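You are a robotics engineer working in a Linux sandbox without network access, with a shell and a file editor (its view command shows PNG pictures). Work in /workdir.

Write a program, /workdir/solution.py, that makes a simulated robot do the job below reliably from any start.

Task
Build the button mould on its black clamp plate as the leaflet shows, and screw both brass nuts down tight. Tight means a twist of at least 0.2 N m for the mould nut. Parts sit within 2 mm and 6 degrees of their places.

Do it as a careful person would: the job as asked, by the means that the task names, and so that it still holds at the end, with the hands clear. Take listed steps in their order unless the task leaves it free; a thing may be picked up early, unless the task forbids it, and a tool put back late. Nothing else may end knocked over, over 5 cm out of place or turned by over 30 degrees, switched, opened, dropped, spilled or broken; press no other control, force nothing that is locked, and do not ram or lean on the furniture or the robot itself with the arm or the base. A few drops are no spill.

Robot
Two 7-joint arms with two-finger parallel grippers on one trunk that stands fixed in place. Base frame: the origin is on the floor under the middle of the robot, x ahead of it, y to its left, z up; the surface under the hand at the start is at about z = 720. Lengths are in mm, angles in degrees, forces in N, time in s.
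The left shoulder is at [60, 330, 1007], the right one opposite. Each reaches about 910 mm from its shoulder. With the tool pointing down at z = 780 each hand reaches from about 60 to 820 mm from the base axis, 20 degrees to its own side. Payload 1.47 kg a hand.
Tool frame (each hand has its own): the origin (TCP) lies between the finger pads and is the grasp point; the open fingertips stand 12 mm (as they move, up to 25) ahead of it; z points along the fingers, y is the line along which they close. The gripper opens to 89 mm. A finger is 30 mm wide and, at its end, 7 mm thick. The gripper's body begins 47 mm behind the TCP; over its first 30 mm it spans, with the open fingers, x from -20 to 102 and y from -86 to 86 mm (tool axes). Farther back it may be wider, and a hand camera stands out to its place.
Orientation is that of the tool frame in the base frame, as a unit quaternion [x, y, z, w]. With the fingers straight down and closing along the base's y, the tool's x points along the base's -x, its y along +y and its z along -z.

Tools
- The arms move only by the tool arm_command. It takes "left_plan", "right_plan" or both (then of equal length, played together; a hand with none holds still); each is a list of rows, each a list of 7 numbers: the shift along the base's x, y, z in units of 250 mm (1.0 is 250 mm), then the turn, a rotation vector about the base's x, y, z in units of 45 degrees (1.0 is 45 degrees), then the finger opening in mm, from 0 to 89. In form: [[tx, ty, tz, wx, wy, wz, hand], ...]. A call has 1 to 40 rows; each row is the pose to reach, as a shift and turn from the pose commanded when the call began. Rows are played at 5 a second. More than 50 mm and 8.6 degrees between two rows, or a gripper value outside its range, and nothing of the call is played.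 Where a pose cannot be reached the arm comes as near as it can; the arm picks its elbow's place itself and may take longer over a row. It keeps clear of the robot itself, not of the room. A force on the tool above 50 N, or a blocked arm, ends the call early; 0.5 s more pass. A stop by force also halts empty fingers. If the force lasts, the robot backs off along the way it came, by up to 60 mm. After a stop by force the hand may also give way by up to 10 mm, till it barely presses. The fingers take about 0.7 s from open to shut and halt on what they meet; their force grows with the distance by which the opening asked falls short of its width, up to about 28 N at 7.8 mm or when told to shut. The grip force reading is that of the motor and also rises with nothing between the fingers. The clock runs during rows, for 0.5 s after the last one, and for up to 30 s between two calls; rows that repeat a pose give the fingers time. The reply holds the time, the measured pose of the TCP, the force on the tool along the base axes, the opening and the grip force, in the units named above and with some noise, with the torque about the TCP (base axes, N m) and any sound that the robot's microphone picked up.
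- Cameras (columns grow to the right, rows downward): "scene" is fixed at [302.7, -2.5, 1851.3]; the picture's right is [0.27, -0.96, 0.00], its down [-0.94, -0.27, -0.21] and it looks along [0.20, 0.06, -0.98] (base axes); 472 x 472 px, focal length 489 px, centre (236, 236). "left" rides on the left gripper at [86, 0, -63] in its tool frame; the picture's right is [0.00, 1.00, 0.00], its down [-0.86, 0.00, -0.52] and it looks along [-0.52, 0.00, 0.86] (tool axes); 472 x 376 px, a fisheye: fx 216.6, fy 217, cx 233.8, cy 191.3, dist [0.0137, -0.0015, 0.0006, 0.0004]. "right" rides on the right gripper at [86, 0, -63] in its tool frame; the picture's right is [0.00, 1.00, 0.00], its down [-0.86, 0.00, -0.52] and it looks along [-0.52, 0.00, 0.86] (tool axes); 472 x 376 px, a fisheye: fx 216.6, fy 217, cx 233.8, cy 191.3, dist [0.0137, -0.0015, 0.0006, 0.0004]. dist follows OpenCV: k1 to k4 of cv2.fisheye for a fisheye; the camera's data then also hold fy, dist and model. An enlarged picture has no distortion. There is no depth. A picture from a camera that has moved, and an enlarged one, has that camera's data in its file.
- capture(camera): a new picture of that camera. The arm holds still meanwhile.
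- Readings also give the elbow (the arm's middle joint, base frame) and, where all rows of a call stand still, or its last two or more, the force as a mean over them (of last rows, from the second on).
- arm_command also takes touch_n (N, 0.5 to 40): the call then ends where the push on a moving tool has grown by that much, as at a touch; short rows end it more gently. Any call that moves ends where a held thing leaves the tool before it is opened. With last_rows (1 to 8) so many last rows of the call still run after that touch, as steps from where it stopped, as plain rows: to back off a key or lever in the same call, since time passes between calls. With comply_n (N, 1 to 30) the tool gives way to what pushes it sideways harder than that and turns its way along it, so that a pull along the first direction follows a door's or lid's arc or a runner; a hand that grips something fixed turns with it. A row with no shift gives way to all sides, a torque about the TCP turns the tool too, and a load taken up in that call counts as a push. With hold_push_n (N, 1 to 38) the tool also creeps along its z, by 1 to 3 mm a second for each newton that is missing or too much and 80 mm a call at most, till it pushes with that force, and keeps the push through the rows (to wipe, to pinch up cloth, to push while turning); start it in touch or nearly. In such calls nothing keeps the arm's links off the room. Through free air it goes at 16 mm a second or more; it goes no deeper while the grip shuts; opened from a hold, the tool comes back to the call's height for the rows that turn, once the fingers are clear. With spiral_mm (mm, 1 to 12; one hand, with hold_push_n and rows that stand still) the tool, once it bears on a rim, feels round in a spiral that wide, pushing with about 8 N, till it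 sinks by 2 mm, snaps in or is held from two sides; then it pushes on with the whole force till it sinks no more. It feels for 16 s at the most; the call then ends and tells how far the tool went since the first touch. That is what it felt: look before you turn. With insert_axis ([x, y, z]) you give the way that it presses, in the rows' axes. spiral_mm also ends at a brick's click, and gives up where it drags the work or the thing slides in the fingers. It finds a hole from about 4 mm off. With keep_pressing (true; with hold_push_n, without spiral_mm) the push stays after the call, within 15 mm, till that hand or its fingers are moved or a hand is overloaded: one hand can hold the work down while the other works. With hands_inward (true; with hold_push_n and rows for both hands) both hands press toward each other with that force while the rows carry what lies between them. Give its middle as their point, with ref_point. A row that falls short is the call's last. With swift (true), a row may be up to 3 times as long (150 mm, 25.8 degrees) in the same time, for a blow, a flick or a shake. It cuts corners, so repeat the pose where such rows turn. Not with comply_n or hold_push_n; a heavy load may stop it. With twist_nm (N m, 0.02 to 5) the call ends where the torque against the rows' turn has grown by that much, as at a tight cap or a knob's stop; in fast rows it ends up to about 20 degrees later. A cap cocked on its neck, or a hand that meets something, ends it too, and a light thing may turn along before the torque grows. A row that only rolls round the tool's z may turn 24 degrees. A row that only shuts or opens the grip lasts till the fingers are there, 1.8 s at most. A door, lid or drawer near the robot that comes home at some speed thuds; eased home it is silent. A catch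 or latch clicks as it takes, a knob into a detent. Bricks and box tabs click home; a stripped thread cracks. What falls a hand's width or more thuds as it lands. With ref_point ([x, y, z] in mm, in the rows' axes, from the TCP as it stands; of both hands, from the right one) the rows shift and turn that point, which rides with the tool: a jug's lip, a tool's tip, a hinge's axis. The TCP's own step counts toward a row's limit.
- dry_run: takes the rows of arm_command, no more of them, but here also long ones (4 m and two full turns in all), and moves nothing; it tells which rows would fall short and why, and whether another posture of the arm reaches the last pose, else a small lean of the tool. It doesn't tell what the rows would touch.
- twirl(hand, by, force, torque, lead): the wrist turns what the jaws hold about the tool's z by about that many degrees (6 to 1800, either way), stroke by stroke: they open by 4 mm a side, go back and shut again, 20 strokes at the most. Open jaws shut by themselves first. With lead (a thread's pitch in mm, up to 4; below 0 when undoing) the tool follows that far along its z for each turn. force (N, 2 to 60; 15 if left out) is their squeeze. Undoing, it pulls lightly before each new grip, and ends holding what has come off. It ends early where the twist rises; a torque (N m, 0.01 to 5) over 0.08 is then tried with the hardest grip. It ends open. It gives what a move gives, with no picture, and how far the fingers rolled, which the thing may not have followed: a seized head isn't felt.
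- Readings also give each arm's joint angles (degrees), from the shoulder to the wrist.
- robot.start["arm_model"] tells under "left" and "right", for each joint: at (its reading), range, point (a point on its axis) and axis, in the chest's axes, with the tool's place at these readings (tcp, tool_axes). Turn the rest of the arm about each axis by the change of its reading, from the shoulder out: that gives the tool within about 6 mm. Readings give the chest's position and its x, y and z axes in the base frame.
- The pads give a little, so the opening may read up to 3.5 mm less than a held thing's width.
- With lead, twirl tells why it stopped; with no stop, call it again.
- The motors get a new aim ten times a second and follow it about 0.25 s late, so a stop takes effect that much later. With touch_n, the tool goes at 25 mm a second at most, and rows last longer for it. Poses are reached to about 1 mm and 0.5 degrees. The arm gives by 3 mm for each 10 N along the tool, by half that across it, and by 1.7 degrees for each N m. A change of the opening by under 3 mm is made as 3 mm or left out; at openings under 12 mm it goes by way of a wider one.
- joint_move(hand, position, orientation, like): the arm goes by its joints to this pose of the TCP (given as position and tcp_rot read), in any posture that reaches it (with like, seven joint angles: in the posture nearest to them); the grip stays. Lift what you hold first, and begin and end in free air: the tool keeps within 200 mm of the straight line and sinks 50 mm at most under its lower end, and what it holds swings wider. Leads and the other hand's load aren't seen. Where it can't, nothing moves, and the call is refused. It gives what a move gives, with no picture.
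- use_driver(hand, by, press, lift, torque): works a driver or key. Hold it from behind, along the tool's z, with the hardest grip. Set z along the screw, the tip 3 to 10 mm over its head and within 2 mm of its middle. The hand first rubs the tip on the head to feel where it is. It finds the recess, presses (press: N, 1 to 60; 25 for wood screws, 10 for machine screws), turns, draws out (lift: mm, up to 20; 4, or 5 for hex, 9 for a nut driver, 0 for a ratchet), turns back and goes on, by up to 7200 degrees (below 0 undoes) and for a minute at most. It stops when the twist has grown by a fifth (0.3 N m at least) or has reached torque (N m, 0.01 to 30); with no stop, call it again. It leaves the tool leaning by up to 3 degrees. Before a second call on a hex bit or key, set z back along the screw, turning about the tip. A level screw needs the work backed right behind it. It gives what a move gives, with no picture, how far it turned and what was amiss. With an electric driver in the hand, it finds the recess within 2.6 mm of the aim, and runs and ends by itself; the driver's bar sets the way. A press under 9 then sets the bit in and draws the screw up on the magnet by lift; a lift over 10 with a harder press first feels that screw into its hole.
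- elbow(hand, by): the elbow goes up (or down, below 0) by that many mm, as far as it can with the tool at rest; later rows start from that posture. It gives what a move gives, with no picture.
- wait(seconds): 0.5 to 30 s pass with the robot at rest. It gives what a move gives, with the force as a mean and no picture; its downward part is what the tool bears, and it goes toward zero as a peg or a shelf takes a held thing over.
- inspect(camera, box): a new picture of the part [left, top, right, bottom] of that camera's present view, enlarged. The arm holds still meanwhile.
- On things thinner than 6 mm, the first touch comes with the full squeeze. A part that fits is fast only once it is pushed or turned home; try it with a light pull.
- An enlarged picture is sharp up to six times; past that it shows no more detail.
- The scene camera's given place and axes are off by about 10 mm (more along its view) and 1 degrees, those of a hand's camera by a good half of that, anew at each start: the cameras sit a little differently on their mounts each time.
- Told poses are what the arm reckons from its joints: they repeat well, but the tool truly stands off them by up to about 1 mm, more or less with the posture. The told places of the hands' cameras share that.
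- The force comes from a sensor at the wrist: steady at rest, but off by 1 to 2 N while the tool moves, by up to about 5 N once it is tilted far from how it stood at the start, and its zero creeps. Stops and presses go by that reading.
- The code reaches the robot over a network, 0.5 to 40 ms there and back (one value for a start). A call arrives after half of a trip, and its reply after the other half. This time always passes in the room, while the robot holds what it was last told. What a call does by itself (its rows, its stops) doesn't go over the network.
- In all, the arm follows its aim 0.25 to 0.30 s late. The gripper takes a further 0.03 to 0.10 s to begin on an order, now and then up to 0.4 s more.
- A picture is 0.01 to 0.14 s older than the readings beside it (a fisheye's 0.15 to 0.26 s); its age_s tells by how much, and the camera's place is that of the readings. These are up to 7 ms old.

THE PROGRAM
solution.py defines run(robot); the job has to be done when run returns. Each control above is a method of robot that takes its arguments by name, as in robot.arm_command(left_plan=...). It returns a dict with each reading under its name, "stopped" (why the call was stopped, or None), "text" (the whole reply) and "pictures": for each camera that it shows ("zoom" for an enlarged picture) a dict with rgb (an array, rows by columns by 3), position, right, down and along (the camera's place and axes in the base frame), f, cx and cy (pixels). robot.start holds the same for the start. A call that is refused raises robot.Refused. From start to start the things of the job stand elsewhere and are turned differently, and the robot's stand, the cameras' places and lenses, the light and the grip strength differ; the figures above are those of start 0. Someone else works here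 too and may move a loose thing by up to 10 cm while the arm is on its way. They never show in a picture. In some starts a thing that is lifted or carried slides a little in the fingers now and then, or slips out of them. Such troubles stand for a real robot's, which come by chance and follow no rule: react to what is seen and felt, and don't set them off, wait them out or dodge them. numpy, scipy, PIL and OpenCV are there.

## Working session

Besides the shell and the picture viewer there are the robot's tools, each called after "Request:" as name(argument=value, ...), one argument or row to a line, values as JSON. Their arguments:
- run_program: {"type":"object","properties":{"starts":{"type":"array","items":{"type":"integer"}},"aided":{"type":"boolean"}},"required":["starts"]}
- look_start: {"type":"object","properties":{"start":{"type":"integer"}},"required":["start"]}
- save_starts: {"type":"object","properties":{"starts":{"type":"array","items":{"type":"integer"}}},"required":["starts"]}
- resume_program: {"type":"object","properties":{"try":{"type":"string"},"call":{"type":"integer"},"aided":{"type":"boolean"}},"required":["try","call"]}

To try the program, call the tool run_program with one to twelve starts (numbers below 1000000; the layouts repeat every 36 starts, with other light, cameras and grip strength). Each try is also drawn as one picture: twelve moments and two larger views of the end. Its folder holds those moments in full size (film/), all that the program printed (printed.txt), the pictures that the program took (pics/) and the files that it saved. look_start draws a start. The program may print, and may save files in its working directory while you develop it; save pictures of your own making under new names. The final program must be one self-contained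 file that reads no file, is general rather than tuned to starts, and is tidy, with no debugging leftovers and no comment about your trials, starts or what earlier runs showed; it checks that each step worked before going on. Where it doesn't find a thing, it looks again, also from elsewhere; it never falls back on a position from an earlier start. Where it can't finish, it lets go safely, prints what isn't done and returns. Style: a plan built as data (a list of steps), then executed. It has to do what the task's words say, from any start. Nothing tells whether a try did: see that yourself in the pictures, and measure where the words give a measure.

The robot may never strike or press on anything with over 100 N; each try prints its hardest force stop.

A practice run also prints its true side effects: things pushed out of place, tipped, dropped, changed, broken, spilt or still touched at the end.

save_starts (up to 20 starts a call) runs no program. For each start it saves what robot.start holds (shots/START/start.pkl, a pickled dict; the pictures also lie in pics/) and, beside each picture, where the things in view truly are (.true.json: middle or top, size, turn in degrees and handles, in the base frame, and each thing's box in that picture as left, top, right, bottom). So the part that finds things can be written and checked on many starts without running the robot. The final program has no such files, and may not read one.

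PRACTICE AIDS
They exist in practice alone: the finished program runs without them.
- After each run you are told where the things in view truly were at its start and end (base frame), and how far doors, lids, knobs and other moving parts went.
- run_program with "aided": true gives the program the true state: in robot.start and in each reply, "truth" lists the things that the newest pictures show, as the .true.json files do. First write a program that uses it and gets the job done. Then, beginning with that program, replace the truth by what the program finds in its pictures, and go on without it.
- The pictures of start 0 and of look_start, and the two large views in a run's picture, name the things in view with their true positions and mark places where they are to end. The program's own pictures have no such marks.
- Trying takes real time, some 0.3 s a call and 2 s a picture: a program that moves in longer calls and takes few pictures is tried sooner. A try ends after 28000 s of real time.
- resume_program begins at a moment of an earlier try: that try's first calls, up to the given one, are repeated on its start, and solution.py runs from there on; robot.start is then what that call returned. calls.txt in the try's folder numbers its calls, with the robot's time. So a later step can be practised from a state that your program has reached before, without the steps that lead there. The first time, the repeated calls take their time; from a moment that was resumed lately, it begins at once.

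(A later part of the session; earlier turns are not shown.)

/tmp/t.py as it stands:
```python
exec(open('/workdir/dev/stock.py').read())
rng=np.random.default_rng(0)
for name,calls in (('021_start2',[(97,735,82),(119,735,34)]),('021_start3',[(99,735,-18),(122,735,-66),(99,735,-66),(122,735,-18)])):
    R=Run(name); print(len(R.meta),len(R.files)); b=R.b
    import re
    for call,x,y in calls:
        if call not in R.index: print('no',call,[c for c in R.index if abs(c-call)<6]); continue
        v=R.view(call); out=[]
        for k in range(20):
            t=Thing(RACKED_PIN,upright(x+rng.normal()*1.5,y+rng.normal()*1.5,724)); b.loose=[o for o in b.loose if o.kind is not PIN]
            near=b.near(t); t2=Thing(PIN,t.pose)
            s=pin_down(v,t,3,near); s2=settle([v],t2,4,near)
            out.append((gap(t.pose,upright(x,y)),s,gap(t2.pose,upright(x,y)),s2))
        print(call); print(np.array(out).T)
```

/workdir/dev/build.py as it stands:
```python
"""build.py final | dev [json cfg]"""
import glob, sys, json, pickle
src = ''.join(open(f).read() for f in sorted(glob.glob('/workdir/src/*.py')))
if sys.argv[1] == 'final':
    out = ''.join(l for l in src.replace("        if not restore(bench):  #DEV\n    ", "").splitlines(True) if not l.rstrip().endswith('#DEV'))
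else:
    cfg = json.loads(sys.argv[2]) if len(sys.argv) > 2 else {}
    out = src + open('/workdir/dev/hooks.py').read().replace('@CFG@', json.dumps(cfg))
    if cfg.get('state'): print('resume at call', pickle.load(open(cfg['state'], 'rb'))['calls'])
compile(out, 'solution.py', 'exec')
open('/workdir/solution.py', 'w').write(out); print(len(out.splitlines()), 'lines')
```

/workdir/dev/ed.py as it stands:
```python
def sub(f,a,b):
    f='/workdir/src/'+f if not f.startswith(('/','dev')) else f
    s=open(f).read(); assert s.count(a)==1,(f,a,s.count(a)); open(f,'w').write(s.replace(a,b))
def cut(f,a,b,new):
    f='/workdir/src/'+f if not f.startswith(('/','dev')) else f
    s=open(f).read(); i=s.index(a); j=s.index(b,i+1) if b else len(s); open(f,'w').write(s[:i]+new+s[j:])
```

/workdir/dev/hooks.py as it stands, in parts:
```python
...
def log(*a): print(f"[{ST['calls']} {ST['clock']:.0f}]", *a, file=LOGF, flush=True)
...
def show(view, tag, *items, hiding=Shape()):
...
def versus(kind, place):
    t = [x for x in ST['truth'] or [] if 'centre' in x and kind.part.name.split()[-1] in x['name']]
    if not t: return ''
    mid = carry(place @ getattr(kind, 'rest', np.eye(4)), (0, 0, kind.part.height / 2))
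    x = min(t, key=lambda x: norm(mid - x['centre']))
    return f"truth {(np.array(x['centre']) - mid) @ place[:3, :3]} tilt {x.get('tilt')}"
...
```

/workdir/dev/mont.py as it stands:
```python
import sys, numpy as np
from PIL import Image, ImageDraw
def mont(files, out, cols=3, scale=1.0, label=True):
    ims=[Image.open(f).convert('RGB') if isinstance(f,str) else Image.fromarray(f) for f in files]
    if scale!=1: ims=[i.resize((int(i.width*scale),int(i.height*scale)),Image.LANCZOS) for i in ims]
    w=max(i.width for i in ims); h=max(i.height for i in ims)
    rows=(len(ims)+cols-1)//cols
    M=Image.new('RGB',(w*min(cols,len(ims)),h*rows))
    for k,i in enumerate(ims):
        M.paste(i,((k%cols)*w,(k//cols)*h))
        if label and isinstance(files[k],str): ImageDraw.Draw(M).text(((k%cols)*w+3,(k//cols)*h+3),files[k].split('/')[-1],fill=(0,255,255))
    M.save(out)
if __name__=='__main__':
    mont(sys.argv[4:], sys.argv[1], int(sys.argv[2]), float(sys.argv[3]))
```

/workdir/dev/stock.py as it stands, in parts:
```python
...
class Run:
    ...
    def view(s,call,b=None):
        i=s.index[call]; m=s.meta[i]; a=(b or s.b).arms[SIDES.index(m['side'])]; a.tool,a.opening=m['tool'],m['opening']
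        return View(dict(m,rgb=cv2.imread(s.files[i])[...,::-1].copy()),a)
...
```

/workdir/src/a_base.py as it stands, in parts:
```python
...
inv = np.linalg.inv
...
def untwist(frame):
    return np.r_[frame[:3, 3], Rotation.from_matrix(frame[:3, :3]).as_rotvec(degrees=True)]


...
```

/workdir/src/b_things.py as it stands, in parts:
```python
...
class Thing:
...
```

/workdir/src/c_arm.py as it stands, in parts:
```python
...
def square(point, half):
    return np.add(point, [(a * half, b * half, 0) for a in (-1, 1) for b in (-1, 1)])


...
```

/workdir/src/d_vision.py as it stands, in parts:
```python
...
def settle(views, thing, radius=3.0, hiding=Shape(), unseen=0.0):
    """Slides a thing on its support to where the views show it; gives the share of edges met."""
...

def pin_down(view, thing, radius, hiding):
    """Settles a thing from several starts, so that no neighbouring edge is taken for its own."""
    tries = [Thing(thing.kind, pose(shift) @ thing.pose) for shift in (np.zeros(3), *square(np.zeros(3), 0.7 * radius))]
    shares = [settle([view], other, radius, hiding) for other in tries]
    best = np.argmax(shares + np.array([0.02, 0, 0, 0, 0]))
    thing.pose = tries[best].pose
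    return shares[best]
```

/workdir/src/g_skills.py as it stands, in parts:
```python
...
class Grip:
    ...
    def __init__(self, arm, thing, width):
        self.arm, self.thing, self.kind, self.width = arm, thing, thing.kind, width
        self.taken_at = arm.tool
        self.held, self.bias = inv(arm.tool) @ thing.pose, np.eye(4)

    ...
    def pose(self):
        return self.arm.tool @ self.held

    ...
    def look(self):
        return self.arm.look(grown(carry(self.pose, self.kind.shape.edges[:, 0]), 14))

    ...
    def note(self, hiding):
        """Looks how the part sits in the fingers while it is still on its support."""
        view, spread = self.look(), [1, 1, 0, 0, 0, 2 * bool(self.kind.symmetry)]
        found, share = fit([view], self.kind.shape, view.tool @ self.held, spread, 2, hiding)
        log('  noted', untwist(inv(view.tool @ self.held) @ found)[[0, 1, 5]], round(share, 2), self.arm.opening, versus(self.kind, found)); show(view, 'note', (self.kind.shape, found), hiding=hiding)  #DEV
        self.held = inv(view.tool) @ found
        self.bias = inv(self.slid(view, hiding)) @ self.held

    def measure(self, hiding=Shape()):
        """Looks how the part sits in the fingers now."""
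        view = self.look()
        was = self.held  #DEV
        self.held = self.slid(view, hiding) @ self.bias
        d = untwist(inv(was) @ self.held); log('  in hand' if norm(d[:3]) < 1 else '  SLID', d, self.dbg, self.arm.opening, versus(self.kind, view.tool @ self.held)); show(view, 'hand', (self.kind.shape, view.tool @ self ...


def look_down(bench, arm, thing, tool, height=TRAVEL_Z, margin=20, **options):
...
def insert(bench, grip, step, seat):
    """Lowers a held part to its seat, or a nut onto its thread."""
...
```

```bash
cd /workdir && cat > /tmp/e1.py <<'EOF'
import sys; sys.path.insert(0,'/workdir/dev')
from ed import *
cut('d_vision.py','def pin_down(',None,'''def pin_down(view, thing, radius, hiding):
    """Settles a thing from several starts, so that no neighbouring edge is taken for its own."""
    for reach in (radius, 1.0):
        tries = [Thing(thing.kind, pose(shift) @ thing.pose) for shift in (np.zeros(3), *square(np.zeros(3), 0.7 * reach))]
        shares = [settle([view], other, reach, hiding) for other in tries]
        best = np.argmax(shares + np.array([0.02, 0, 0, 0, 0]))
        thing.pose = tries[best].pose
    return shares[best]
''')
EOF
python /tmp/e1.py; sed -i 's/(99,735,-18),(122,735,-66),(99,735,-66),(122,735,-18)/(100,735,-66),(123,735,-18)/' /tmp/t.py;  python /tmp/t.py | awk 'NR%5!=0' | cut -c1-130 | head -30; python dev/build.py dev '{}'
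```

```text
401 401
97
[[0.4  0.4  0.4  0.4  0.4  0.38 0.4  0.4  0.38 0.4  0.4  0.39 0.4  0.4  0.38 0.39 0.4  0.4  0.38 0.4 ]
 [1.   1.   1.   1.   1.   1.   1.   1.   1.   1.   1.   1.   1.   1.   1.   1.   1.   1.   1.   1.  ]
 [1.   1.   1.   0.6  0.75 1.   0.77 0.8  1.   1.   0.65 1.   1.   0.8  1.   0.55 1.   1.   1.   1.  ]]
119
[[1.24 0.27 1.24 0.26 1.24 1.26 0.26 1.24 0.26 0.26 1.24 0.26 1.24 1.25 2.33 0.26 0.26 1.24 0.26 0.27]
 [0.91 1.   0.91 1.   0.91 0.91 1.   0.91 1.   1.   0.91 1.   0.91 0.9  0.81 1.   1.   0.91 1.   1.  ]
 [0.52 0.75 0.89 0.65 0.75 0.8  0.75 0.88 0.89 0.87 0.88 0.85 0.89 0.75 0.79 0.83 0.89 0.6  0.89 0.8 ]]
183 183
100
[[0.89 0.89 0.89 0.89 0.85 0.89 0.89 0.85 0.89 0.89 0.89 0.89 0.89 0.89 0.89 0.89 0.89 0.88 0.89 0.89]
 [0.82 0.83 0.84 3.17 3.92 3.57 0.83 1.64 0.82 4.42 3.15 2.01 1.2  0.83 4.63 0.83 0.83 1.45 5.67 3.17]
 [1.   1.   1.   0.75 0.85 0.8  1.   0.65 1.   0.9  0.75 0.65 0.65 1.   0.75 1.   1.   0.65 0.38 0.75]]
123
[[1.03 1.03 1.03 1.03 1.03 1.03 1.03 1.03 1.03 1.03 1.03 1.03 1.03 1.03 1.03 1.03 1.03 1.03 1.03 1.03]
 [2.8  2.99 1.01 1.03 1.02 1.03 3.33 3.26 2.84 4.65 1.01 1.01 1.01 1.04 1.03 1.02 1.02 3.06 1.01 3.09]
 [0.75 0.75 1.   1.   1.   1.   0.75 0.8  0.8  0.75 1.   1.   1.   1.   1.   1.   1.   0.85 1.   0.6 ]]
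1609 lines
```

```bash
cd /workdir && cat > /tmp/e1.py <<'EOF'
import sys; sys.path.insert(0,'/workdir/dev')
from ed import *
cut('g_skills.py','        view, spread = self.look()','        self.bias = inv(','''        view = self.look()
        seen = Thing(self.kind, view.tool @ self.held)
        share = pin_down(view, seen, 1.5, hiding)
        log('  noted', untwist(inv(view.tool @ self.held) @ seen.pose)[[0, 1, 5]], round(share, 2), self.arm.opening, versus(self.kind, seen.pose)); show(view, 'note', (self.kind.shape, seen.pose), hiding=hiding)  #DEV
        self.held = inv(view.tool) @ seen.pose
''')
sub('g_skills.py','        share = pin_down(view, seen, 1.5, hiding)\n','        share = 0  #DEV\n        pin_down(view, seen, 1.5, hiding)\n        share = settle([view], Thing(self.kind, seen.pose), 1, hiding)  #DEV\n')
sub('g_skills.py','        share = 0  #DEV\n','')
EOF
python /tmp/e1.py; python dev/build.py dev '{}'; cat > dev/sum.sh <<'EOF'
#!/bin/bash
# brief summary of runs
for d in "$@"; do echo "== $d"; grep -E "SLID|TROUBLE|MISS|TOUCH|!stopped|!sound|LIFT|SHIFT|GIVING|tighten|feel_round|Traceback|end real|stock .* new \[\(" $d/log.txt | grep -v "twist at the wrist rose" | cut -c1-${W:-190} | head -${N:-30}; done
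EOF
chmod +x dev/sum.sh
```

```text
1611 lines
```

Request:
run_program(
  starts=[2,4,5,6],
  aided=true,
)

```text
start 2: the program ran to its end; ended at 1745 s after 856 calls; force stops 0; side effects: none; picture: runs/022_start2/film.png
truly, at the start (base frame, mm): ejector plate middle [341.0, 48.0, 725.0], turned 178.0 degrees; retainer plate middle [524.0, 405.0, 725.0], turned 15.0 degrees; core plate middle [629.0, 237.0, 729.0], turned -91.0 degrees; cavity plate middle [609.0, -319.0, 731.0], turned -11.0 degrees; riser block middle [768.0, 174.0, 738.0], turned 164.0 degrees; ejector pin middle [735.0, 82.0, 754.0], turned -90.0 degrees; return spring middle [685.0, -186.0, 728.0], turned 30.0 degrees; core insert middle [427.0, -146.0, 730.0], turned -15.0 degrees; guide pillar middle [511.0, 261.0, 738.0], turned -36.0 degrees; riser block middle [708.0, 321.0, 738.0], turned -88.0 degrees; ejector pin middle [735.0, 34.0, 754.0], turned -90.0 degrees; return spring middle [559.0, 343.0, 728.0], turned -100.0 degrees; core insert middle [756.0, -193.0, 730.0], turned -155.0 degrees; guide pillar middle [571.0, 186.0, 738.0], turned -45.0 degrees; sprue bush middle [530.0, -113.0, 737.0], turned -11.0 degrees; locating ring middle [608.0, -193.0, 725.0], turned -73.0 degrees
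truly, at the end (base frame, mm): ejector plate middle [610.0, 0.0, 739.0], turned 90.0 degrees; retainer plate middle [610.0, 0.0, 749.0], turned -90.0 degrees; core plate middle [610.0, 0.0, 779.0], turned -90.0 degrees; cavity plate middle [610.0, 0.0, 799.0], turned 90.0 degrees; riser block middle [610.0, 63.0, 752.0], turned 90.0 degrees; return spring middle [610.0, -38.0, 762.0], turned 89.0 degrees; core insert middle [611.0, 18.0, 790.0], turned 15.0 degrees; guide pillar middle [626.0, -49.0, 792.0], turned 25.0 degrees; riser block middle [610.0, -62.0, 752.0], turned -90.0 degrees; return spring middle [611.0, 38.0, 762.0], turned -35.0 degrees; core insert middle [610.0, -17.0, 790.0], turned -122.0 degrees; sprue bush middle [610.0, 1.0, 805.0], turned 4.0 degrees; locating ring middle [610.0, 1.0, 815.0], turned -55.0 degrees; mould nut middle [610.0, 63.0, 816.0], turned 6.0 degrees; mould nut middle [610.0, -63.0, 816.0], turned -33.0 degrees
Trouble with the retainer plate: the left hand did not get there (stopped in row 4 (left hand): the held thing left the tool; the commanded pose is now the measured one).
Trouble with the return spring: the return spring has moved.
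Trouble with the return spring: the return spring is not in the fingers as it should be.
Trouble with the return spring: the return spring is not in the fingers as it should be.
Trouble with the return spring: the return spring is not in the fingers as it should be.
Trouble with the return spring: the left hand did not get there (stopped in row 5 (left hand): the held thing left the tool; the commanded pose is now the measured one).
Trouble with the return spring: the return spring is not in the fingers as it should be.
Trouble with the return spring: the return spring is not in the fingers as it should be.
Trouble with the return spring: the return spring is not in the fingers as it should be.
Trouble with the mould nut: the right hand did not get there (stopped in row 2 (right hand): the held thing left the tool; the commanded pose is now the measured one).
The mould is built and both nuts are tight.

start 4: the program ran to its end; ended at 1507 s after 733 calls; force stops 0; side effects: none; picture: runs/022_start4/film.png
truly, at the start (base frame, mm): ejector plate middle [579.0, 208.0, 725.0], turned -103.0 degrees; retainer plate middle [640.0, 326.0, 725.0], turned -5.0 degrees; core plate middle [708.0, 175.0, 729.0], turned 104.0 degrees; cavity plate middle [590.0, -449.0, 731.0], turned 2.0 degrees; riser block middle [387.0, 98.0, 738.0], turned -84.0 degrees; ejector pin middle [785.0, 32.0, 754.0], turned -90.0 degrees; return spring middle [571.0, -145.0, 728.0], turned 130.0 degrees; core insert middle [790.0, 76.0, 730.0], turned 132.0 degrees; guide pillar middle [585.0, -212.0, 738.0], turned -23.0 degrees; riser block middle [555.0, 22.0, 738.0], turned 179.0 degrees; ejector pin middle [785.0, -16.0, 754.0], turned -90.0 degrees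; return spring middle [845.0, 213.0, 728.0], turned 107.0 degrees; core insert middle [512.0, -61.0, 730.0], turned -86.0 degrees; guide pillar middle [696.0, -354.0, 738.0], turned -10.0 degrees; sprue bush middle [455.0, -81.0, 737.0], turned -33.0 degrees; locating ring middle [711.0, -403.0, 725.0], turned 173.0 degrees
truly, at the end (base frame, mm): ejector plate middle [660.0, -50.0, 739.0], turned -90.0 degrees; retainer plate middle [660.0, -50.0, 749.0], turned -90.0 degrees; core plate middle [660.0, -50.0, 779.0], turned 90.0 degrees; cavity plate middle [661.0, -50.0, 799.0], turned 90.0 degrees; riser block middle [660.0, -113.0, 752.0], turned -90.0 degrees; return spring middle [661.0, -12.0, 762.0], turned -153.0 degrees; core insert middle [660.0, -68.0, 790.0], turned 132.0 degrees; guide pillar middle [676.0, -100.0, 792.0], turned 11.0 degrees; riser block middle [660.0, 13.0, 752.0], turned 91.0 degrees; core insert middle [660.0, -33.0, 790.0], turned -56.0 degrees; guide pillar middle [644.0, -1.0, 792.0], turned 19.0 degrees; sprue bush middle [661.0, -50.0, 805.0], turned -33.0 degrees; locating ring middle [661.0, -50.0, 815.0], turned -156.0 degrees; mould nut middle [660.0, -113.0, 816.0], turned -166.0 degrees; mould nut middle [660.0, 13.0, 816.0], turned -126.0 degrees
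Trouble with the return spring: the return spring is not in the fingers as it should be.
Trouble with the return spring: the return spring is not in the fingers as it should be.
Trouble with the return spring: the return spring is not in the fingers as it should be.
Trouble with the guide pillar: the guide pillar does not go in.
The mould is built and both nuts are tight.

start 5: the program ran to its end; ended at 2016 s after 999 calls; force stops 0; side effects: none; picture: runs/022_start5/film.png
truly, at the start (base frame, mm): ejector plate middle [583.0, 272.0, 725.0], turned 175.0 degrees; retainer plate middle [329.0, 326.0, 725.0], turned 100.0 degrees; core plate middle [784.0, 361.0, 729.0], turned 165.0 degrees; cavity plate middle [588.0, -275.0, 731.0], turned -115.0 degrees; riser block middle [677.0, 97.0, 738.0], turned -2.0 degrees; ejector pin middle [735.0, 82.0, 754.0], turned -90.0 degrees; return spring middle [592.0, -141.0, 728.0], turned -117.0 degrees; core insert middle [431.0, -223.0, 730.0], turned -4.0 degrees; guide pillar middle [531.0, 2.0, 738.0], turned 106.0 degrees; riser block middle [561.0, 391.0, 738.0], turned 127.0 degrees; ejector pin middle [735.0, 34.0, 754.0], turned -90.0 degrees; return spring middle [464.0, 24.0, 728.0], turned 143.0 degrees; core insert middle [737.0, 159.0, 730.0], turned -80.0 degrees; guide pillar middle [667.0, -256.0, 738.0], turned 10.0 degrees; sprue bush middle [327.0, -95.0, 737.0], turned 121.0 degrees; locating ring middle [799.0, -252.0, 725.0], turned -74.0 degrees
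truly, at the end (base frame, mm): ejector plate middle [610.0, 0.0, 739.0], turned 90.0 degrees; retainer plate middle [610.0, 0.0, 749.0], turned 90.0 degrees; core plate middle [610.0, 0.0, 779.0], turned 90.0 degrees; cavity plate middle [610.0, 0.0, 799.0], turned -90.0 degrees; riser block middle [610.0, 63.0, 752.0], turned -90.0 degrees; return spring middle [611.0, -38.0, 762.0], turned 149.0 degrees; core insert middle [610.0, 17.0, 790.0], turned 42.0 degrees; guide pillar middle [594.0, 49.0, 792.0], turned 106.0 degrees; riser block middle [610.0, -63.0, 752.0], turned 90.0 degrees; return spring middle [610.0, 38.0, 762.0], turned 52.0 degrees; core insert middle [611.0, -17.0, 790.0], turned -139.0 degrees; guide pillar middle [627.0, -49.0, 792.0], turned 55.0 degrees; sprue bush middle [611.0, 0.0, 805.0], turned 152.0 degrees; locating ring middle [611.0, 1.0, 815.0], turned -45.0 degrees; mould nut middle [610.0, 63.0, 816.0], turned -155.0 degrees; mould nut middle [610.0, -63.0, 816.0], turned -3.0 degrees
Trouble with the ejector plate: the ejector plate has moved.
Trouble with the return spring: the return spring is not in the fingers as it should be.
Trouble with the return spring: the return spring is not in the fingers as it should be.
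Trouble with the return spring: the return spring is not in the fingers as it should be.
Trouble with the return spring: the return spring is not in the fingers as it should be.
Trouble with the return spring: the return spring is not in the fingers as it should be.
Trouble with the return spring: the fingers missed the return spring.
Trouble with the return spring: the fingers missed the return spring.
Trouble with the return spring: the fingers missed the return spring.
Trouble with the return spring: the return spring is not in the fingers as it should be.
Trouble with the return spring: the return spring is not in the fingers as it should be.
Trouble with the return spring: the return spring is not in the fingers as it should be.
Trouble with the return spring: the return spring is not in the fingers as it should be.
Trouble with the return spring: the return spring is not in the fingers as it should be.
Trouble with the return spring: the return spring is not in the fingers as it should be.
Trouble with the guide pillar: the guide pillar does not go in.
The mould is built and both nuts are tight.

start 6: the program ran to its end; ended at 747 s after 411 calls; force stops 0; side effects: none; picture: runs/022_start6/film.png
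truly, at the start (base frame, mm): ejector plate middle [509.0, -3.0, 725.0], turned 76.0 degrees; retainer plate middle [513.0, 173.0, 725.0], turned -98.0 degrees; core plate middle [713.0, 147.0, 729.0], turned -70.0 degrees; cavity plate middle [518.0, -181.0, 731.0], turned -14.0 degrees; riser block middle [645.0, 272.0, 738.0], turned -64.0 degrees; ejector pin middle [835.0, -18.0, 754.0], turned -90.0 degrees; return spring middle [575.0, 289.0, 728.0], turned 95.0 degrees; core insert middle [620.0, -10.0, 730.0], turned 119.0 degrees; guide pillar middle [605.0, -115.0, 738.0], turned 178.0 degrees; riser block middle [882.0, 121.0, 738.0], turned -162.0 degrees; ejector pin middle [835.0, -66.0, 754.0], turned -90.0 degrees; return spring middle [701.0, 35.0, 728.0], turned 162.0 degrees; core insert middle [637.0, -187.0, 730.0], turned -82.0 degrees; guide pillar middle [541.0, -335.0, 738.0], turned 136.0 degrees; sprue bush middle [598.0, -350.0, 737.0], turned -126.0 degrees; locating ring middle [743.0, -310.0, 725.0], turned 68.0 degrees
truly, at the end (base frame, mm): ejector plate middle [710.0, -99.0, 739.0], turned 90.0 degrees; retainer plate middle [710.0, -99.0, 749.0], turned 90.0 degrees; core plate middle [713.0, 147.0, 729.0], turned -70.0 degrees; cavity plate middle [518.0, -181.0, 731.0], turned -14.0 degrees; riser block middle [645.0, 272.0, 738.0], turned -64.0 degrees; ejector pin middle [711.0, -117.0, 770.0], turned -103.0 degrees; return spring middle [575.0, 289.0, 728.0], turned 95.0 degrees; core insert middle [620.0, -10.0, 730.0], turned 119.0 degrees; guide pillar middle [605.0, -115.0, 738.0], turned 178.0 degrees; riser block middle [882.0, 121.0, 738.0], turned -162.0 degrees; ejector pin middle [710.0, -83.0, 770.0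], turned -90.0 degrees; return spring middle [504.0, 30.0, 728.0], turned -119.0 degrees; core insert middle [637.0, -187.0, 730.0], turned -82.0 degrees; guide pillar middle [541.0, -335.0, 738.0], turned 136.0 degrees; sprue bush middle [598.0, -350.0, 737.0], turned -126.0 degrees; locating ring middle [743.0, -310.0, 725.0], turned 68.0 degrees
Trouble with the retainer plate: the right hand did not get there (stopped in row 4 (right hand): the held thing left the tool; the commanded pose is now the measured one).
Trouble with the return spring: the return spring is not in the fingers as it should be.
Trouble with the return spring: the right hand did not get there (stopped in row 9 (right hand): the held thing left the tool; the commanded pose is now the measured one).
Trouble with the return spring: the return spring has moved.
Trouble with the return spring: the return spring has moved.
Trouble with the return spring: the return spring has moved.
Trouble with the return spring: the return spring has moved.
Trouble with the return spring: the return spring is not in the fingers as it should be.
Trouble with the return spring: the return spring is not in the fingers as it should be.
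Trouble with the return spring: the return spring is not in the fingers as it should be.
Giving up: the return spring could not be fitted.
Not done: the return spring at (38, 0, 34) on the clamp plate.
Not done: the return spring at (-38, 0, 34) on the clamp plate.
Not done: the riser block at (63, 0, 14) on the clamp plate.
Not done: the riser block at (-63, 0, 14) on the clamp plate.
Not done: the core plate at (0, 0, 50) on the clamp plate.
Not done: the core insert at (17, 0, 60) on the clamp plate.
Not done: the core insert at (-17, 0, 60) on the clamp plate.
Not done: the guide pillar at (49, 16, 54) on the clamp plate.
Not done: the guide pillar at (-49, -16, 54) on the clamp plate.
Not done: the cavity plate at (0, 0, 68) on the clamp plate.
Not done: the sprue bush at (0, 0, 68) on the clamp plate.
Not done: the locating ring at (0, 0, 90) on the clamp plate.
Not done: the mould nut at (63, 0, 90) on the clamp plate.
Not done: the mould nut at (-63, 0, 90) on the clamp plate.
```

```bash
cd /workdir; awk '/STEP return spring/{p=1} p' runs/022_start6/log.txt | grep -v "close\|rated" | head -60 | cut -c1-190; for s in 4 5; do awk '/STEP guide pillar/{p=1} p' runs/022_start$s/log.txt | grep -B14 -m1 TROUBLE | cut -c1-170; done
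```

```text
[187 301] STEP return spring (38, 0, 34) right 5.9 [700.86  35.14 720.    30.  ] lean 10 hold [-4.33  0.   32.15] yaw at seat 90
[189 306]   overhead [-0.1   0.29  0.  ] 1.0
[192 313]   hover [-0.17  0.16  0.  ] 0.99
[194 316]   shut 13.6 [ 0.18 -0.2  -0.02 -0.04 -0.04 -0.14] [0.2 0.4 0.2] [-0.06  0.04  0.  ]
[195 316]   noted [-0.03  0.56  0.  ] 1.0 13.6 truth [ 0.3  -1.2  -0.08] tilt 1
[198 321]   mould [0.4  0.16 0.15] 0.97 at point [-0.26  0.4 ]
[201 326]   in hand [ 0.13 -0.03  0.15  0.   -0.23  0.  ] (0, 0, 0, 0.88) 13.6 truth [-0.63 -0.67 -0.32] tilt 1
[203 333]     down [ 0.44 -0.15  0.51] [-2.8 -0.7  4.5] [-0.08  0.03  0.  ]
[204 333] TROUBLE the return spring is not in the fingers as it should be
[213 351]   check 0 [ 0.32  0.13  0.05 -0.04  0.09  0.  ] 0.13
[213 351]   check 4 [-1.65  2.85  4.6  -0.31 -0.19 -0.  ] 0.27
[213 351]   check 8 [-0.59  2.77  7.9  -0.48 -0.07  0.  ] 0.28
[213 351]   check 12 [-0.32 -0.36 13.08  0.12 -0.14 -0.  ] 0.23
[213 351]   check 16 [-0.2  -0.52 15.6   0.13  0.    0.  ] 0.27
[213 351]   check 20 [-0.63 -0.07 20.81  0.08 -0.19  0.  ] 0.27
[213 351]   check 24 [-0.18 -0.   23.81  0.08 -0.    0.  ] 0.29
[213 351]   check 28 [-0.43  0.   28.82  0.05 -0.2   0.  ] 0.3
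[223 365] stock 14 of 14 gone [] new [('return spring', 701, 36, 720, 0)]
[223 365] STEP return spring (38, 0, 34) right 9.9 [700.68  36.31 720.   -15.  ] lean 20 hold [-2.52  0.   33.55] yaw at seat 90
[226 374]   overhead [0.   0.22 0.  ] 1.0
[229 381]   hover [-0.25  0.51  0.  ] 1.0
[231 385]   shut 14.0 [-0.21 -0.53 -0.13 -0.    0.22 -0.06] [ 0.1 -0.1  0. ] [-0.03  0.05  0.05]
[232 385]   noted [ 0.13  0.92 -0.  ] 1.0 14.0 truth [ 1.2  -0.64 -0.09] tilt 0
[234 388]     !stopped arm_command stopped in row 9 (right hand): the held thing left the tool; the commanded pose is now the measured one
[234 388]     !sound thud
[234 388] TROUBLE the right hand did not get there (stopped in row 9 (right hand): the held thing left the tool; the commanded pose is now the measured one)
[239 394]   check 0 [ 0.16  0.26 -0.39 -0.09  0.04  0.  ] 0.18
[239 394]   check 4 [ 0.11  0.2   3.19 -0.12  0.05  0.  ] 0.16
[239 394]   check 8 [-1.29  0.03  8.21 -0.07 -0.19  0.  ] 0.16
[239 394]   check 12 [-0.45 -0.42 13.14  0.16 -0.25  0.  ] 0.25
[239 394]   check 16 [-0.35 -0.44 15.72  0.01 -0.07 -0.  ] 0.26
[239 394]   check 20 [-0.45 -0.27 19.33  0.1  -0.27  0.  ] 0.26
[239 394]   check 24 [-0.87 -0.56 24.97  0.11 -0.06  0.  ] 0.31
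[239 394]   check 28 [-0.68 -0.56 27.18  0.14 -0.11  0.  ] 0.27
[248 405] stock 14 of 14 gone [] new [('return spring', 709, -22, 734, 0)]
[248 405] STEP return spring (38, 0, 34) left 12.8 [708.88 -21.89 734.   -90.  ] lean 30 hold [-12.46   0.    34.08] yaw at seat -90
[251 414]   overhead [1.04 0.38 0.  ] 1.0
[254 422]   hover [0. 0. 0.] 0.0
[254 422] TROUBLE the return spring has moved
[264 438] stock 14 of 14 gone ['core insert'] new [('core insert', 619, -9, 720, 0)]
[264 438] STEP return spring (38, 0, 34) left 16.8 [709.32 -23.74 734.   -90.  ] lean 30 hold [-12.46   0.    34.08] yaw at seat -90
[267 448]   overhead [-0.74 -0.35  0.  ] 1.0
[270 455]   hover [0. 0. 0.] 0.0
[270 455] TROUBLE the return spring has moved
[276 462] stock 14 of 14 gone [] new []
[276 462] CHOICE 20.9 inf 16.0
[276 462] STEP return spring (38, 0, 34) left 20.9 [710.44 -22.05 734.   -90.  ] lean 30 hold [-12.46   0.    34.08] yaw at seat -90
[279 473]   overhead [ 1.25 -1.34  0.  ] 1.0
[282 480]   hover [0. 0. 0.] 0.0
[282 480] TROUBLE the return spring has moved
[288 488] stock 14 of 14 gone [] new []
[288 488] CHOICE 24.8 inf 18.3
[288 488] STEP return spring (38, 0, 34) left 24.8 [710.25 -22.26 734.   -90.  ] lean 30 hold [-12.46   0.    34.08] yaw at seat -90
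[291 499]   overhead [ 0.72 -1.21  0.  ] 1.0
[294 506]   hover [0. 0. 0.] 0.0
[294 506] TROUBLE the return spring has moved
[300 513] stock 14 of 14 gone [] new []
[300 513] CHOICE 28.8 inf 17.9
[300 513] SHIFT return spring left [710.  -21.7 -75. ] lean 50 to [505.  30. -30.]
[303 525]   overhead [ 1.04 -1.1   0.  ] 1.0
[466 828]     down [ 0.52 -0.34  0.02] [ 1.4 -1.  -0.2] [-0.03  0.06 -0.07]
[467 828]   SLID [-0.51  0.04  5.82 -0.    0.6  -0.01] (-4, 0, 0, 0.4) 9.6 truth [ 0.39 -0.08 -5.85] tilt 1
[467 828]     lowered [-0.5  -0.56  5.86  0.04  0.78  0.23]
[470 831]   mould [-0.5  -0.82  0.25] 0.96 at point [ 0.61 -0.57]
[473 836]   SLID [-0.06 -0.06 -6.09 -0.    0.01  0.01] (4, 0, 0, 0.93) 9.6 truth [ 0.58  0.25 -0.27] tilt 1
[475 841]     down [ 0.07 -0.41 -0.22] [-1.4 -2.   4.4] [-0.07  0.08 -0.04]
[476 841]   SLID [-0.5   0.03  6.04 -0.    0.62 -0.01] (-4, 0, 0, 0.4) 9.6 truth [ 1.1   0.39 -5.8 ] tilt 1
[476 841]     lowered [-0.68 -0.26  5.81  0.05  0.53 -0.08]
[479 844]   mould [ 0.15 -0.86  0.16] 0.97 at point [0.72 0.1 ]
[482 850]   SLID [-0.03 -0.02 -6.26 -0.   -0.06  0.01] (4, 0, 0, 0.93) 9.6 truth [0.65 0.72 0.24] tilt 0
[484 853]     down [ 0.36 -0.54  9.9 ] [ 1.3 -1.3  0.2] [-0.01  0.04 -0.06]
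[485 855]     push [ 0.66 -0.74 -0.4 ] [-0.7 -3.5  4.7] [-0.11  0.06 -0.06]
[486 855]   SLID [-0.53  0.01  6.03 -0.    0.62 -0.01] (-4, 0, 0, 0.4) 9.6 truth [ 1.09  0.3  -5.63] tilt 1
[486 855]     lowered [-0.7  -1.02  5.65 -0.08  0.78 -0.09]
[486 855] TROUBLE the guide pillar does not go in
[758 1356]   SLID [-0.42  0.02  4.94  0.    0.56 -0.01] (-4, 0, 0, 0.43) 9.9 truth [-0.53  0.71 -5.6 ] tilt 0
[758 1356]     lowered [-0.76 -0.76  6.61  0.01  0.5  -0.03]
[761 1359]   mould [-0.06 -0.5   0.2 ] 0.92 at point [ 0.33 -0.12]
[764 1365]   SLID [ 0.06 -0.02 -5.03 -0.   -0.11  0.01] (4, 0, 0, 0.98) 9.9 truth [-0.02  0.6  -0.54] tilt 0
[766 1370]     down [ 0.21 -0.61  0.34] [ 1.4 -1.1  1.5] [-0.05  0.01 -0.02]
[767 1370]   SLID [-0.44  0.03  4.41  0.    0.55 -0.01] (-4, 0, 0, 0.38) 9.9 truth [ 0.87  0.94 -4.75] tilt 1
[767 1370]     lowered [-0.87 -0.61  4.77 -0.08  0.74 -0.06]
[770 1373]   mould [ 0.14 -0.6   0.09] 0.88 at point [0.52 0.11]
[773 1378]   SLID [ 0.04 -0.02 -4.55 -0.   -0.11  0.01] (4, 0, 0, 0.98) 9.9 truth [ 0.53  0.62 -0.53] tilt 1
[775 1381]     down [ 0.26 -0.37 12.36] [ 1.5 -1.3  0.6] [-0.04  0.   -0.02]
[776 1383]     push [-0.04 -0.87  4.76] [ 1.5 -2.7  0.8] [-0.04 -0.02 -0.05]
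[777 1385]     down [ 0.36 -0.47  0.26] [ 1.1 -1.6  1.3] [ 0.    0.01 -0.03]
[778 1385]   SLID [-0.42  0.02  4.41  0.    0.54 -0.01] (-4, 0, 0, 0.41) 9.9 truth [ 0.73  0.68 -4.65] tilt 0
[778 1385]     lowered [-0.59 -0.6   4.67 -0.04  0.65 -0.  ]
[778 1385] TROUBLE the guide pillar does not go in
```

```bash
cd /workdir && python dev/mont.py /tmp/m.png 3 0.6 runs/022_start6/ov/0201_hand.jpg runs/022_start6/ov/0204_lost.jpg runs/022_start6/ov/0251_over.jpg runs/022_start6/ov/0254_hover.jpg runs/022_start4/ov/0473_hand.jpg runs/022_start4/ov/0476_hand.jpg
```

```text
(no output)
```

View /tmp/m.png

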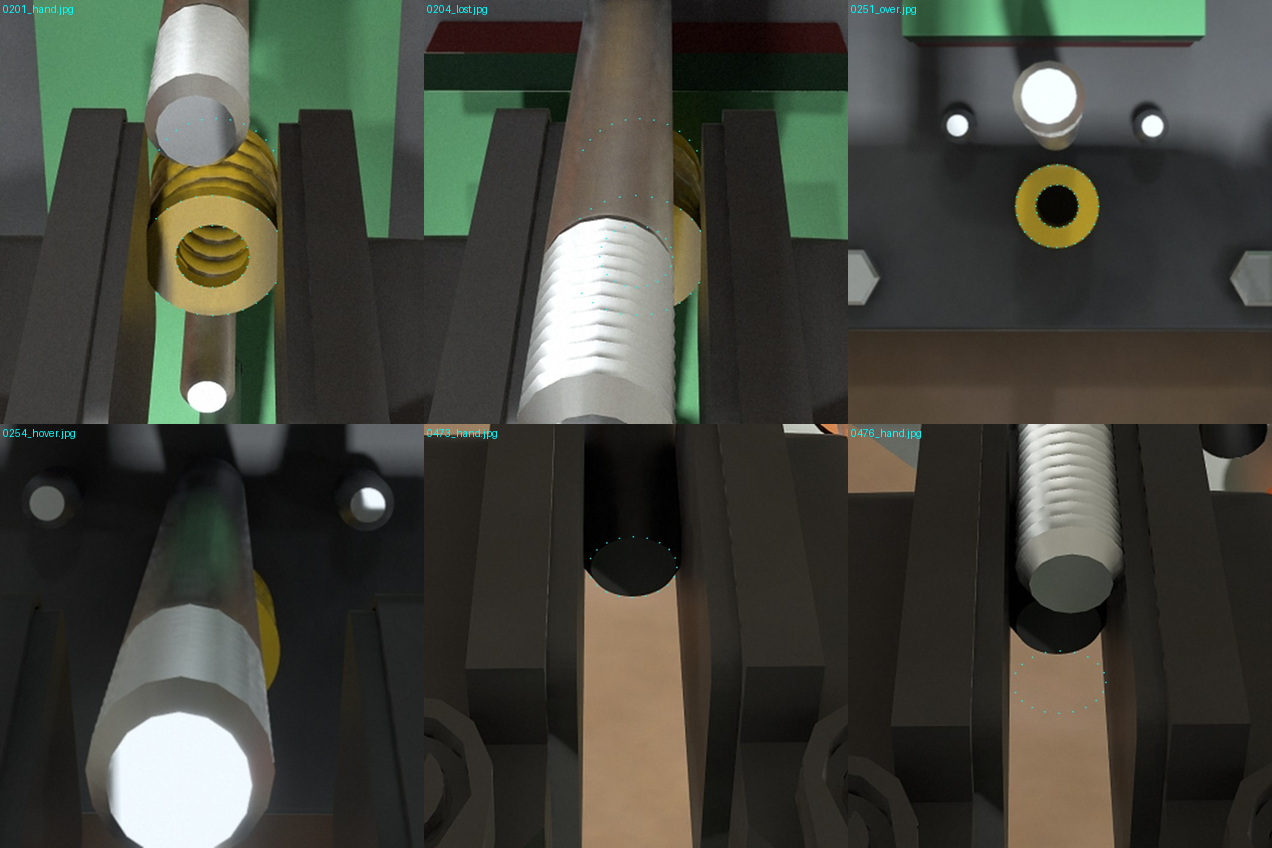

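```bash
cd /workdir && grep -B5 -m1 "fingers missed" runs/022_start5/log.txt | cut -c1-200; echo; grep -B4 "fingers missed" runs/022_start5/log.txt | tail -11 | cut -c1-200; echo; grep -B4 -A4 -m1 "has moved" runs/022_start5/log.txt | cut -c1-200; echo;  grep -B3 -A3 -m1 "has moved" runs/022_start2/log.txt | cut -c1-200; echo; for s in 2 6; do grep -B3 -A22 "left the tool" runs/022_start$s/log.txt | grep -E "noted|!stopped|stock|SLID" | cut -c1-170; done; grep -h "tighten" runs/022*/log.txt
```

```text
[336 578] STEP return spring (38, 0, 34) left 9.8 [ 594.09 -141.28  720.    -45.  ] lean 30 hold [-12.46   0.    34.08] yaw at seat -90
[338 584]   overhead [-3.43 -0.62  0.  ] 1.0
[341 591]   hover [-0.19 -0.39  0.  ] 0.99
[343 594]     !stopped arm_command stopped in row 2 (left hand): the held thing left the tool; the commanded pose is now the measured one
[343 594]   shut 0.0 [ 0.21 -0.02  0.45  0.03  0.1   0.06] [-0.7  0.  -0.6] [-0.04 -0.09  0.  ]
[344 596] TROUBLE the fingers missed the return spring

[359 620] STEP return spring (38, 0, 34) left 9.8 [465.96  26.94 720.   -30.  ] lean 30 hold [-12.46   0.    34.08] yaw at seat -90
[361 627]   overhead [-0.71 -0.95  0.  ] 1.0
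[364 634]   hover [ 0.39 -0.28  0.  ] 1.0
[366 638]   shut 0.0 [ 1.39  0.11 -1.76 -0.29  0.19 -0.08] [-1.9  0.3  3.9] [-0.05 -0.1   0.  ]
[367 639] TROUBLE the fingers missed the return spring
--
[376 647] STEP return spring (38, 0, 34) left 9.8 [471.21  22.43 720.   -60.  ] lean 30 hold [-12.46   0.    34.08] yaw at seat -90
[378 654]   overhead [-0.14 -0.82  0.  ] 1.0
[381 662]   hover [-0.61 -0.34  0.  ] 0.99
[383 665]   shut 0.0 [ 0.87 -0.13 -1.13  0.08  0.07  0.06] [-1.2  0.3  2.8] [-0.02 -0.09  0.02]
[384 666] TROUBLE the fingers missed the return spring

[73 82] checkpoint 0 real 135 cpu 38
[73 82] STEP ejector plate (0, 0, 14) left 6.1 [582.69 273.73 720.    -4.81] lean 10 hold [-9.92  0.   27.35] yaw at seat -90
[75 116]   overhead [-0.61 -0.3  -0.17] 0.91
[78 123]   hover [ 2.36  1.39 -1.09] 0.1
[78 123] TROUBLE the ejector plate has moved
[83 125]   rated [('ejector plate', 0.77, 0.91, 647, 263, 720, 175), ('ejector plate', 0.09, 0.44, 622, 241, 720, 85), ('ejector plate', 0.09, 0.38, 627, 288, 720, 85), ('ejector plate', 0.23, 0.22, 6
[87 131]    close ejector plate 0.53 0.82 0.89 [646.78 262.29 720.     0.     0.   174.66]
[87 131] stock 18 of 18 gone ['ejector plate'] new [('ejector plate', 647, 262, 720, 175)]
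[87 131] STEP ejector plate (0, 0, 14) left 6.1 [646.78 262.29 720.    -5.34] lean 10 hold [-9.92  0.   27.35] yaw at seat -90

[188 317] STEP return spring (38, 0, 34) right 1.9 [ 685.45 -186.42  720.     15.  ] lean 0 hold [ 0.    0.   29.92] yaw at seat 90
[191 324]   overhead [-0.28  0.08  0.  ] 1.0
[194 332]   hover [ 1.66 -0.47  0.  ] 0.11
[194 332] TROUBLE the return spring has moved
[199 334]   rated [('return spring', 0.54, 0.88, 682, -98, 720, 0), ('fallen return spring', 0.13, 0.44, 682, -98, 720, 102), ('fallen return spring', 0.12, 0.4, 683, -102, 720, 100), ('return spring'
[203 341]    close return spring 0.57 0.98 0.96 [682.61 -98.28 720.     0.     0.     0.  ]
[203 341] stock 14 of 14 gone ['return spring'] new [('return spring', 683, -98, 720, 0)]

[153 262]   noted [ 0.02 -0.55  0.04] 1.0 50.0 truth [-0.57 -0.11 -0.19] tilt 0
[155 265]     !stopped arm_command stopped in row 4 (left hand): the held thing left the tool; the commanded pose is now the measured one
[165 275] stock 15 of 15 gone [] new [('retainer plate', 524, 415, 720, 14)]
[173 288]   noted [ 0.08  0.06 -0.04] 1.0 50.0 truth [-0.39  0.01 -0.18] tilt 0
[203 341] stock 14 of 14 gone ['return spring'] new [('return spring', 683, -98, 720, 0)]
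[304 526]   noted [ 0.05  0.39 -0.  ] 1.0 13.6 truth [-0.3  -0.35  0.  ] tilt 0
[308 534]     !stopped arm_command stopped in row 5 (left hand): the held thing left the tool; the commanded pose is now the measured one
[321 547] stock 14 of 14 gone [] new [('return spring', 569, 150, 720, 0)]
[329 564]   noted [ 0.42  0.13 -0.  ] 1.0 14.0 truth [-0.13  0.23 -0.2 ] tilt 180
[788 1510]   noted [-0.31  0.34 -0.  ] 0.94 26.0 
[790 1512]     !stopped arm_command stopped in row 2 (right hand): the held thing left the tool; the commanded pose is now the measured one
[801 1529] stock 1 of 1 gone [] new [('mould nut', 499, 58, 720, 0)]
[809 1544]   noted [ 0.07 -0.19  0.  ] 0.98 25.2 
[821 1704]     !stopped twirl the twist at the wrist rose to the torque asked for
[149 236]   noted [-0.45  0.01  0.32] 1.0 50.0 truth [ 0.23 -0.3  -0.27] tilt 0
[151 239]     !stopped arm_command stopped in row 4 (right hand): the held thing left the tool; the commanded pose is now the measured one
[162 252] stock 15 of 15 gone [] new [('retainer plate', 512, 176, 720, 94)]
[171 271]   noted [-0.45 -0.49  0.02] 1.0 50.0 truth [ 0.49 -0.32 -0.46] tilt 0
[195 316]   noted [-0.03  0.56  0.  ] 1.0 13.6 truth [ 0.3  -1.2  -0.08] tilt 1
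[232 385]   noted [ 0.13  0.92 -0.  ] 1.0 14.0 truth [ 1.2  -0.64 -0.09] tilt 0
[234 388]     !stopped arm_command stopped in row 9 (right hand): the held thing left the tool; the commanded pose is now the measured one
[248 405] stock 14 of 14 gone [] new [('return spring', 709, -22, 734, 0)]
[264 438] stock 14 of 14 gone ['core insert'] new [('core insert', 619, -9, 720, 0)]
[773 1484]   tighten 0.017 [ 0.15  0.1   0.16  0.22  0.24  0.18  0.14  0.21  0.17  0.09  0.01  0.06 -0.03  0.09  0.17  0.18  0.25  0.05  0.19  0.08  0.06 -0.02 -0.01]
[849 1735]   tighten 0.02 [ 0.08  0.11  0.08  0.15  0.12  0.19  0.24  0.25  0.27  0.22  0.22  0.11  0.14  0.08  0.07 -0.03  0.08  0.18  0.22  0.12  0.2   0.14  0.13]
[681 1296]   tighten 0.0 [0.01 0.08 0.14 0.15 0.16 0.17 0.21 0.25 0.26 0.25 0.27 0.23 0.16 0.17 0.12 0.07 0.02 0.08 0.2  0.33]
[726 1499]   tighten -0.01 [0.09 0.15 0.15 0.16 0.13 0.1  0.06 0.01 0.09 0.12 0.17 0.26 0.31]
[951 1804]   tighten -0.007 [-0.02  0.09  0.14  0.16  0.15  0.14  0.22  0.16  0.21  0.27  0.17  0.17  0.13  0.13  0.11  0.05 -0.05  0.09  0.18  0.31]
[992 2007]   tighten 0.0 [0.04 0.09 0.11 0.09 0.15 0.11 0.14 0.24 0.3 ]
```

```bash
cd /workdir && for r in 013_start1 021_start3 022_start2 022_start4 022_start5 022_start6; do echo $r $(grep -oE "(left|right)_gripper_force: [0-9.]+" runs/$r/raw.txt | awk '$2>20{s[$1]+=$2;n[$1]++; if($2>m[$1])m[$1]=$2} END{for(k in s) printf "%s %.1f max %.1f  ", k, s[k]/n[k], m[k]}'); done; grep -E "twirl|tighten|STEP mould" runs/022_start2/log.txt | cut -c1-150; awk '/^7(5[0-9]|6[0-2]) /{p=1} /^763 /{p=0} p' runs/022_start2/raw.txt | grep -E "^7|left_(moment|force|opening|gripper)" | tr '\n' ' ' | sed 's/ 7\([0-9][0-9]\) /\n7\1 /g' | cut -c1-220
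```

```text
013_start1 left_gripper_force: 27.9 max 28.3 right_gripper_force: 27.8 max 28.4
021_start3 left_gripper_force: 27.8 max 28.4 right_gripper_force: 27.8 max 28.8
022_start2 left_gripper_force: 27.7 max 28.5 right_gripper_force: 27.8 max 28.8
022_start4 left_gripper_force: 27.8 max 28.7 right_gripper_force: 27.9 max 28.8
022_start5 left_gripper_force: 27.8 max 28.6 right_gripper_force: 27.8 max 28.8
022_start6 left_gripper_force: 27.9 max 28.3 right_gripper_force: 27.6 max 28.7
[724 1275] STEP mould nut (63, 0, 90) left 0.0 [ 378.25 -154.22  720.    -60.  ] lean 0 hold [ 0.    0.   27.82] yaw at seat -30
[743 1369]   twirl 1080.0 7 None [609.1  63.2 842.8] -166.0 38.8
[744 1429]   twirl 900.0 6 None [609.8  63.1 839.6] -166.0 38.4
[745 1453]     !stopped twirl the twist at the wrist rose to the torque asked for
[745 1453]   twirl 132.0 3 the twist at the wrist rose to the torque asked for [610.   63.1 839.9] -102.4 38.4
[773 1484]   tighten 0.017 [ 0.15  0.1   0.16  0.22  0.24  0.18  0.14  0.21  0.17  0.09  0.01  0.06 -0.03  0.09  0.17  0.18  0.25  0.05  0.19  0.08  0
[779 1491] STEP mould nut (-63, 0, 90) right 0.0 [498.75  57.64 720.    45.  ] lean 0 hold [ 0.    0.   27.82] yaw at seat 30
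[801 1529] STEP mould nut (-63, 0, 90) left 0.0 [498.62  58.16 720.   -60.  ] lean 0 hold [ 0.    0.   27.82] yaw at seat -30
[819 1620]   twirl 1080.0 7 None [609.8 -62.5 842. ] -161.1 38.4
[820 1680]   twirl 900.0 6 None [609.8 -62.3 839.9] -162.2 38.4
[821 1704]     !stopped twirl the twist at the wrist rose to the torque asked for
[821 1704]   twirl 133.0 3 the twist at the wrist rose to the torque asked for [610.4 -62.3 839.6] -104.3 38.4
[849 1735]   tighten 0.02 [ 0.08  0.11  0.08  0.15  0.12  0.19  0.24  0.25  0.27  0.22  0.22  0.11  0.14  0.08  0.07 -0.03  0.08  0.18  0.22  0.12  0.
750 arm_command clock: 1461.6 left_force: [0.5, -0.7, 0.3] left_moment: [-0.05, 0.04, 0.04] left_opening: 25.6 left_gripper_force: 27.9
751 arm_command clock: 1462.6 left_force: [0.0, -0.1, 0.6] left_moment: [-0.09, 0.02, 0.17] left_opening: 25.6 left_gripper_force: 28.3
752 arm_command clock: 1463.6 left_force: [-0.2, -0.1, 0.4] left_moment: [-0.03, 0.01, 0.12] left_opening: 25.6 left_gripper_force: 28.2
753 arm_command clock: 1464.6 left_force: [-0.2, 0.4, 0.4] left_moment: [-0.05, -0.01, 0.18] left_opening: 25.6 left_gripper_force: 28.3
754 arm_command clock: 1465.6 left_force: [0.0, 0.4, 0.4] left_moment: [-0.02, -0.01, 0.24] left_opening: 25.6 left_gripper_force: 27.8
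755 arm_command clock: 1466.6 left_force: [0.1, 0.3, 0.6] left_moment: [-0.13, 0.05, 0.26] left_opening: 25.6 left_gripper_force: 27.5
756 arm_command clock: 1467.6 left_force: [0.0, 0.4, 0.3] left_moment: [0.05, -0.03, 0.2] left_opening: 25.6 left_gripper_force: 28.1
757 arm_command clock: 1468.6 left_force: [-0.4, 0.0, 0.4] left_moment: [0.02, -0.03, 0.16] left_opening: 25.6 left_gripper_force: 27.5
758 arm_command clock: 1469.5 left_force: [0.1, 0.1, 0.4] left_moment: [0.01, -0.02, 0.23] left_opening: 26.0 left_gripper_force: 27.6
759 arm_command clock: 1470.5 left_force: [0.1, 0.5, 0.6] left_moment: [-0.04, 0.02, 0.19] left_opening: 26.0 left_gripper_force: 28.3
760 arm_command clock: 1471.5 left_force: [-0.1, 0.4, 0.7] left_moment: [-0.04, 0.02, 0.11] left_opening: 26.0 left_gripper_force: 27.9
761 arm_command clock: 1472.5 left_force: [-0.2, 0.2, 0.4] left_moment: [-0.06, -0.02, 0.03] left_opening: 26.0 left_gripper_force: 27.9
762 arm_command clock: 1473.5 left_force: [-0.4, 0.4, 0.2] left_moment: [0.0, -0.02, 0.08] left_opening: 25.6 left_gripper_force: 27.7 
```

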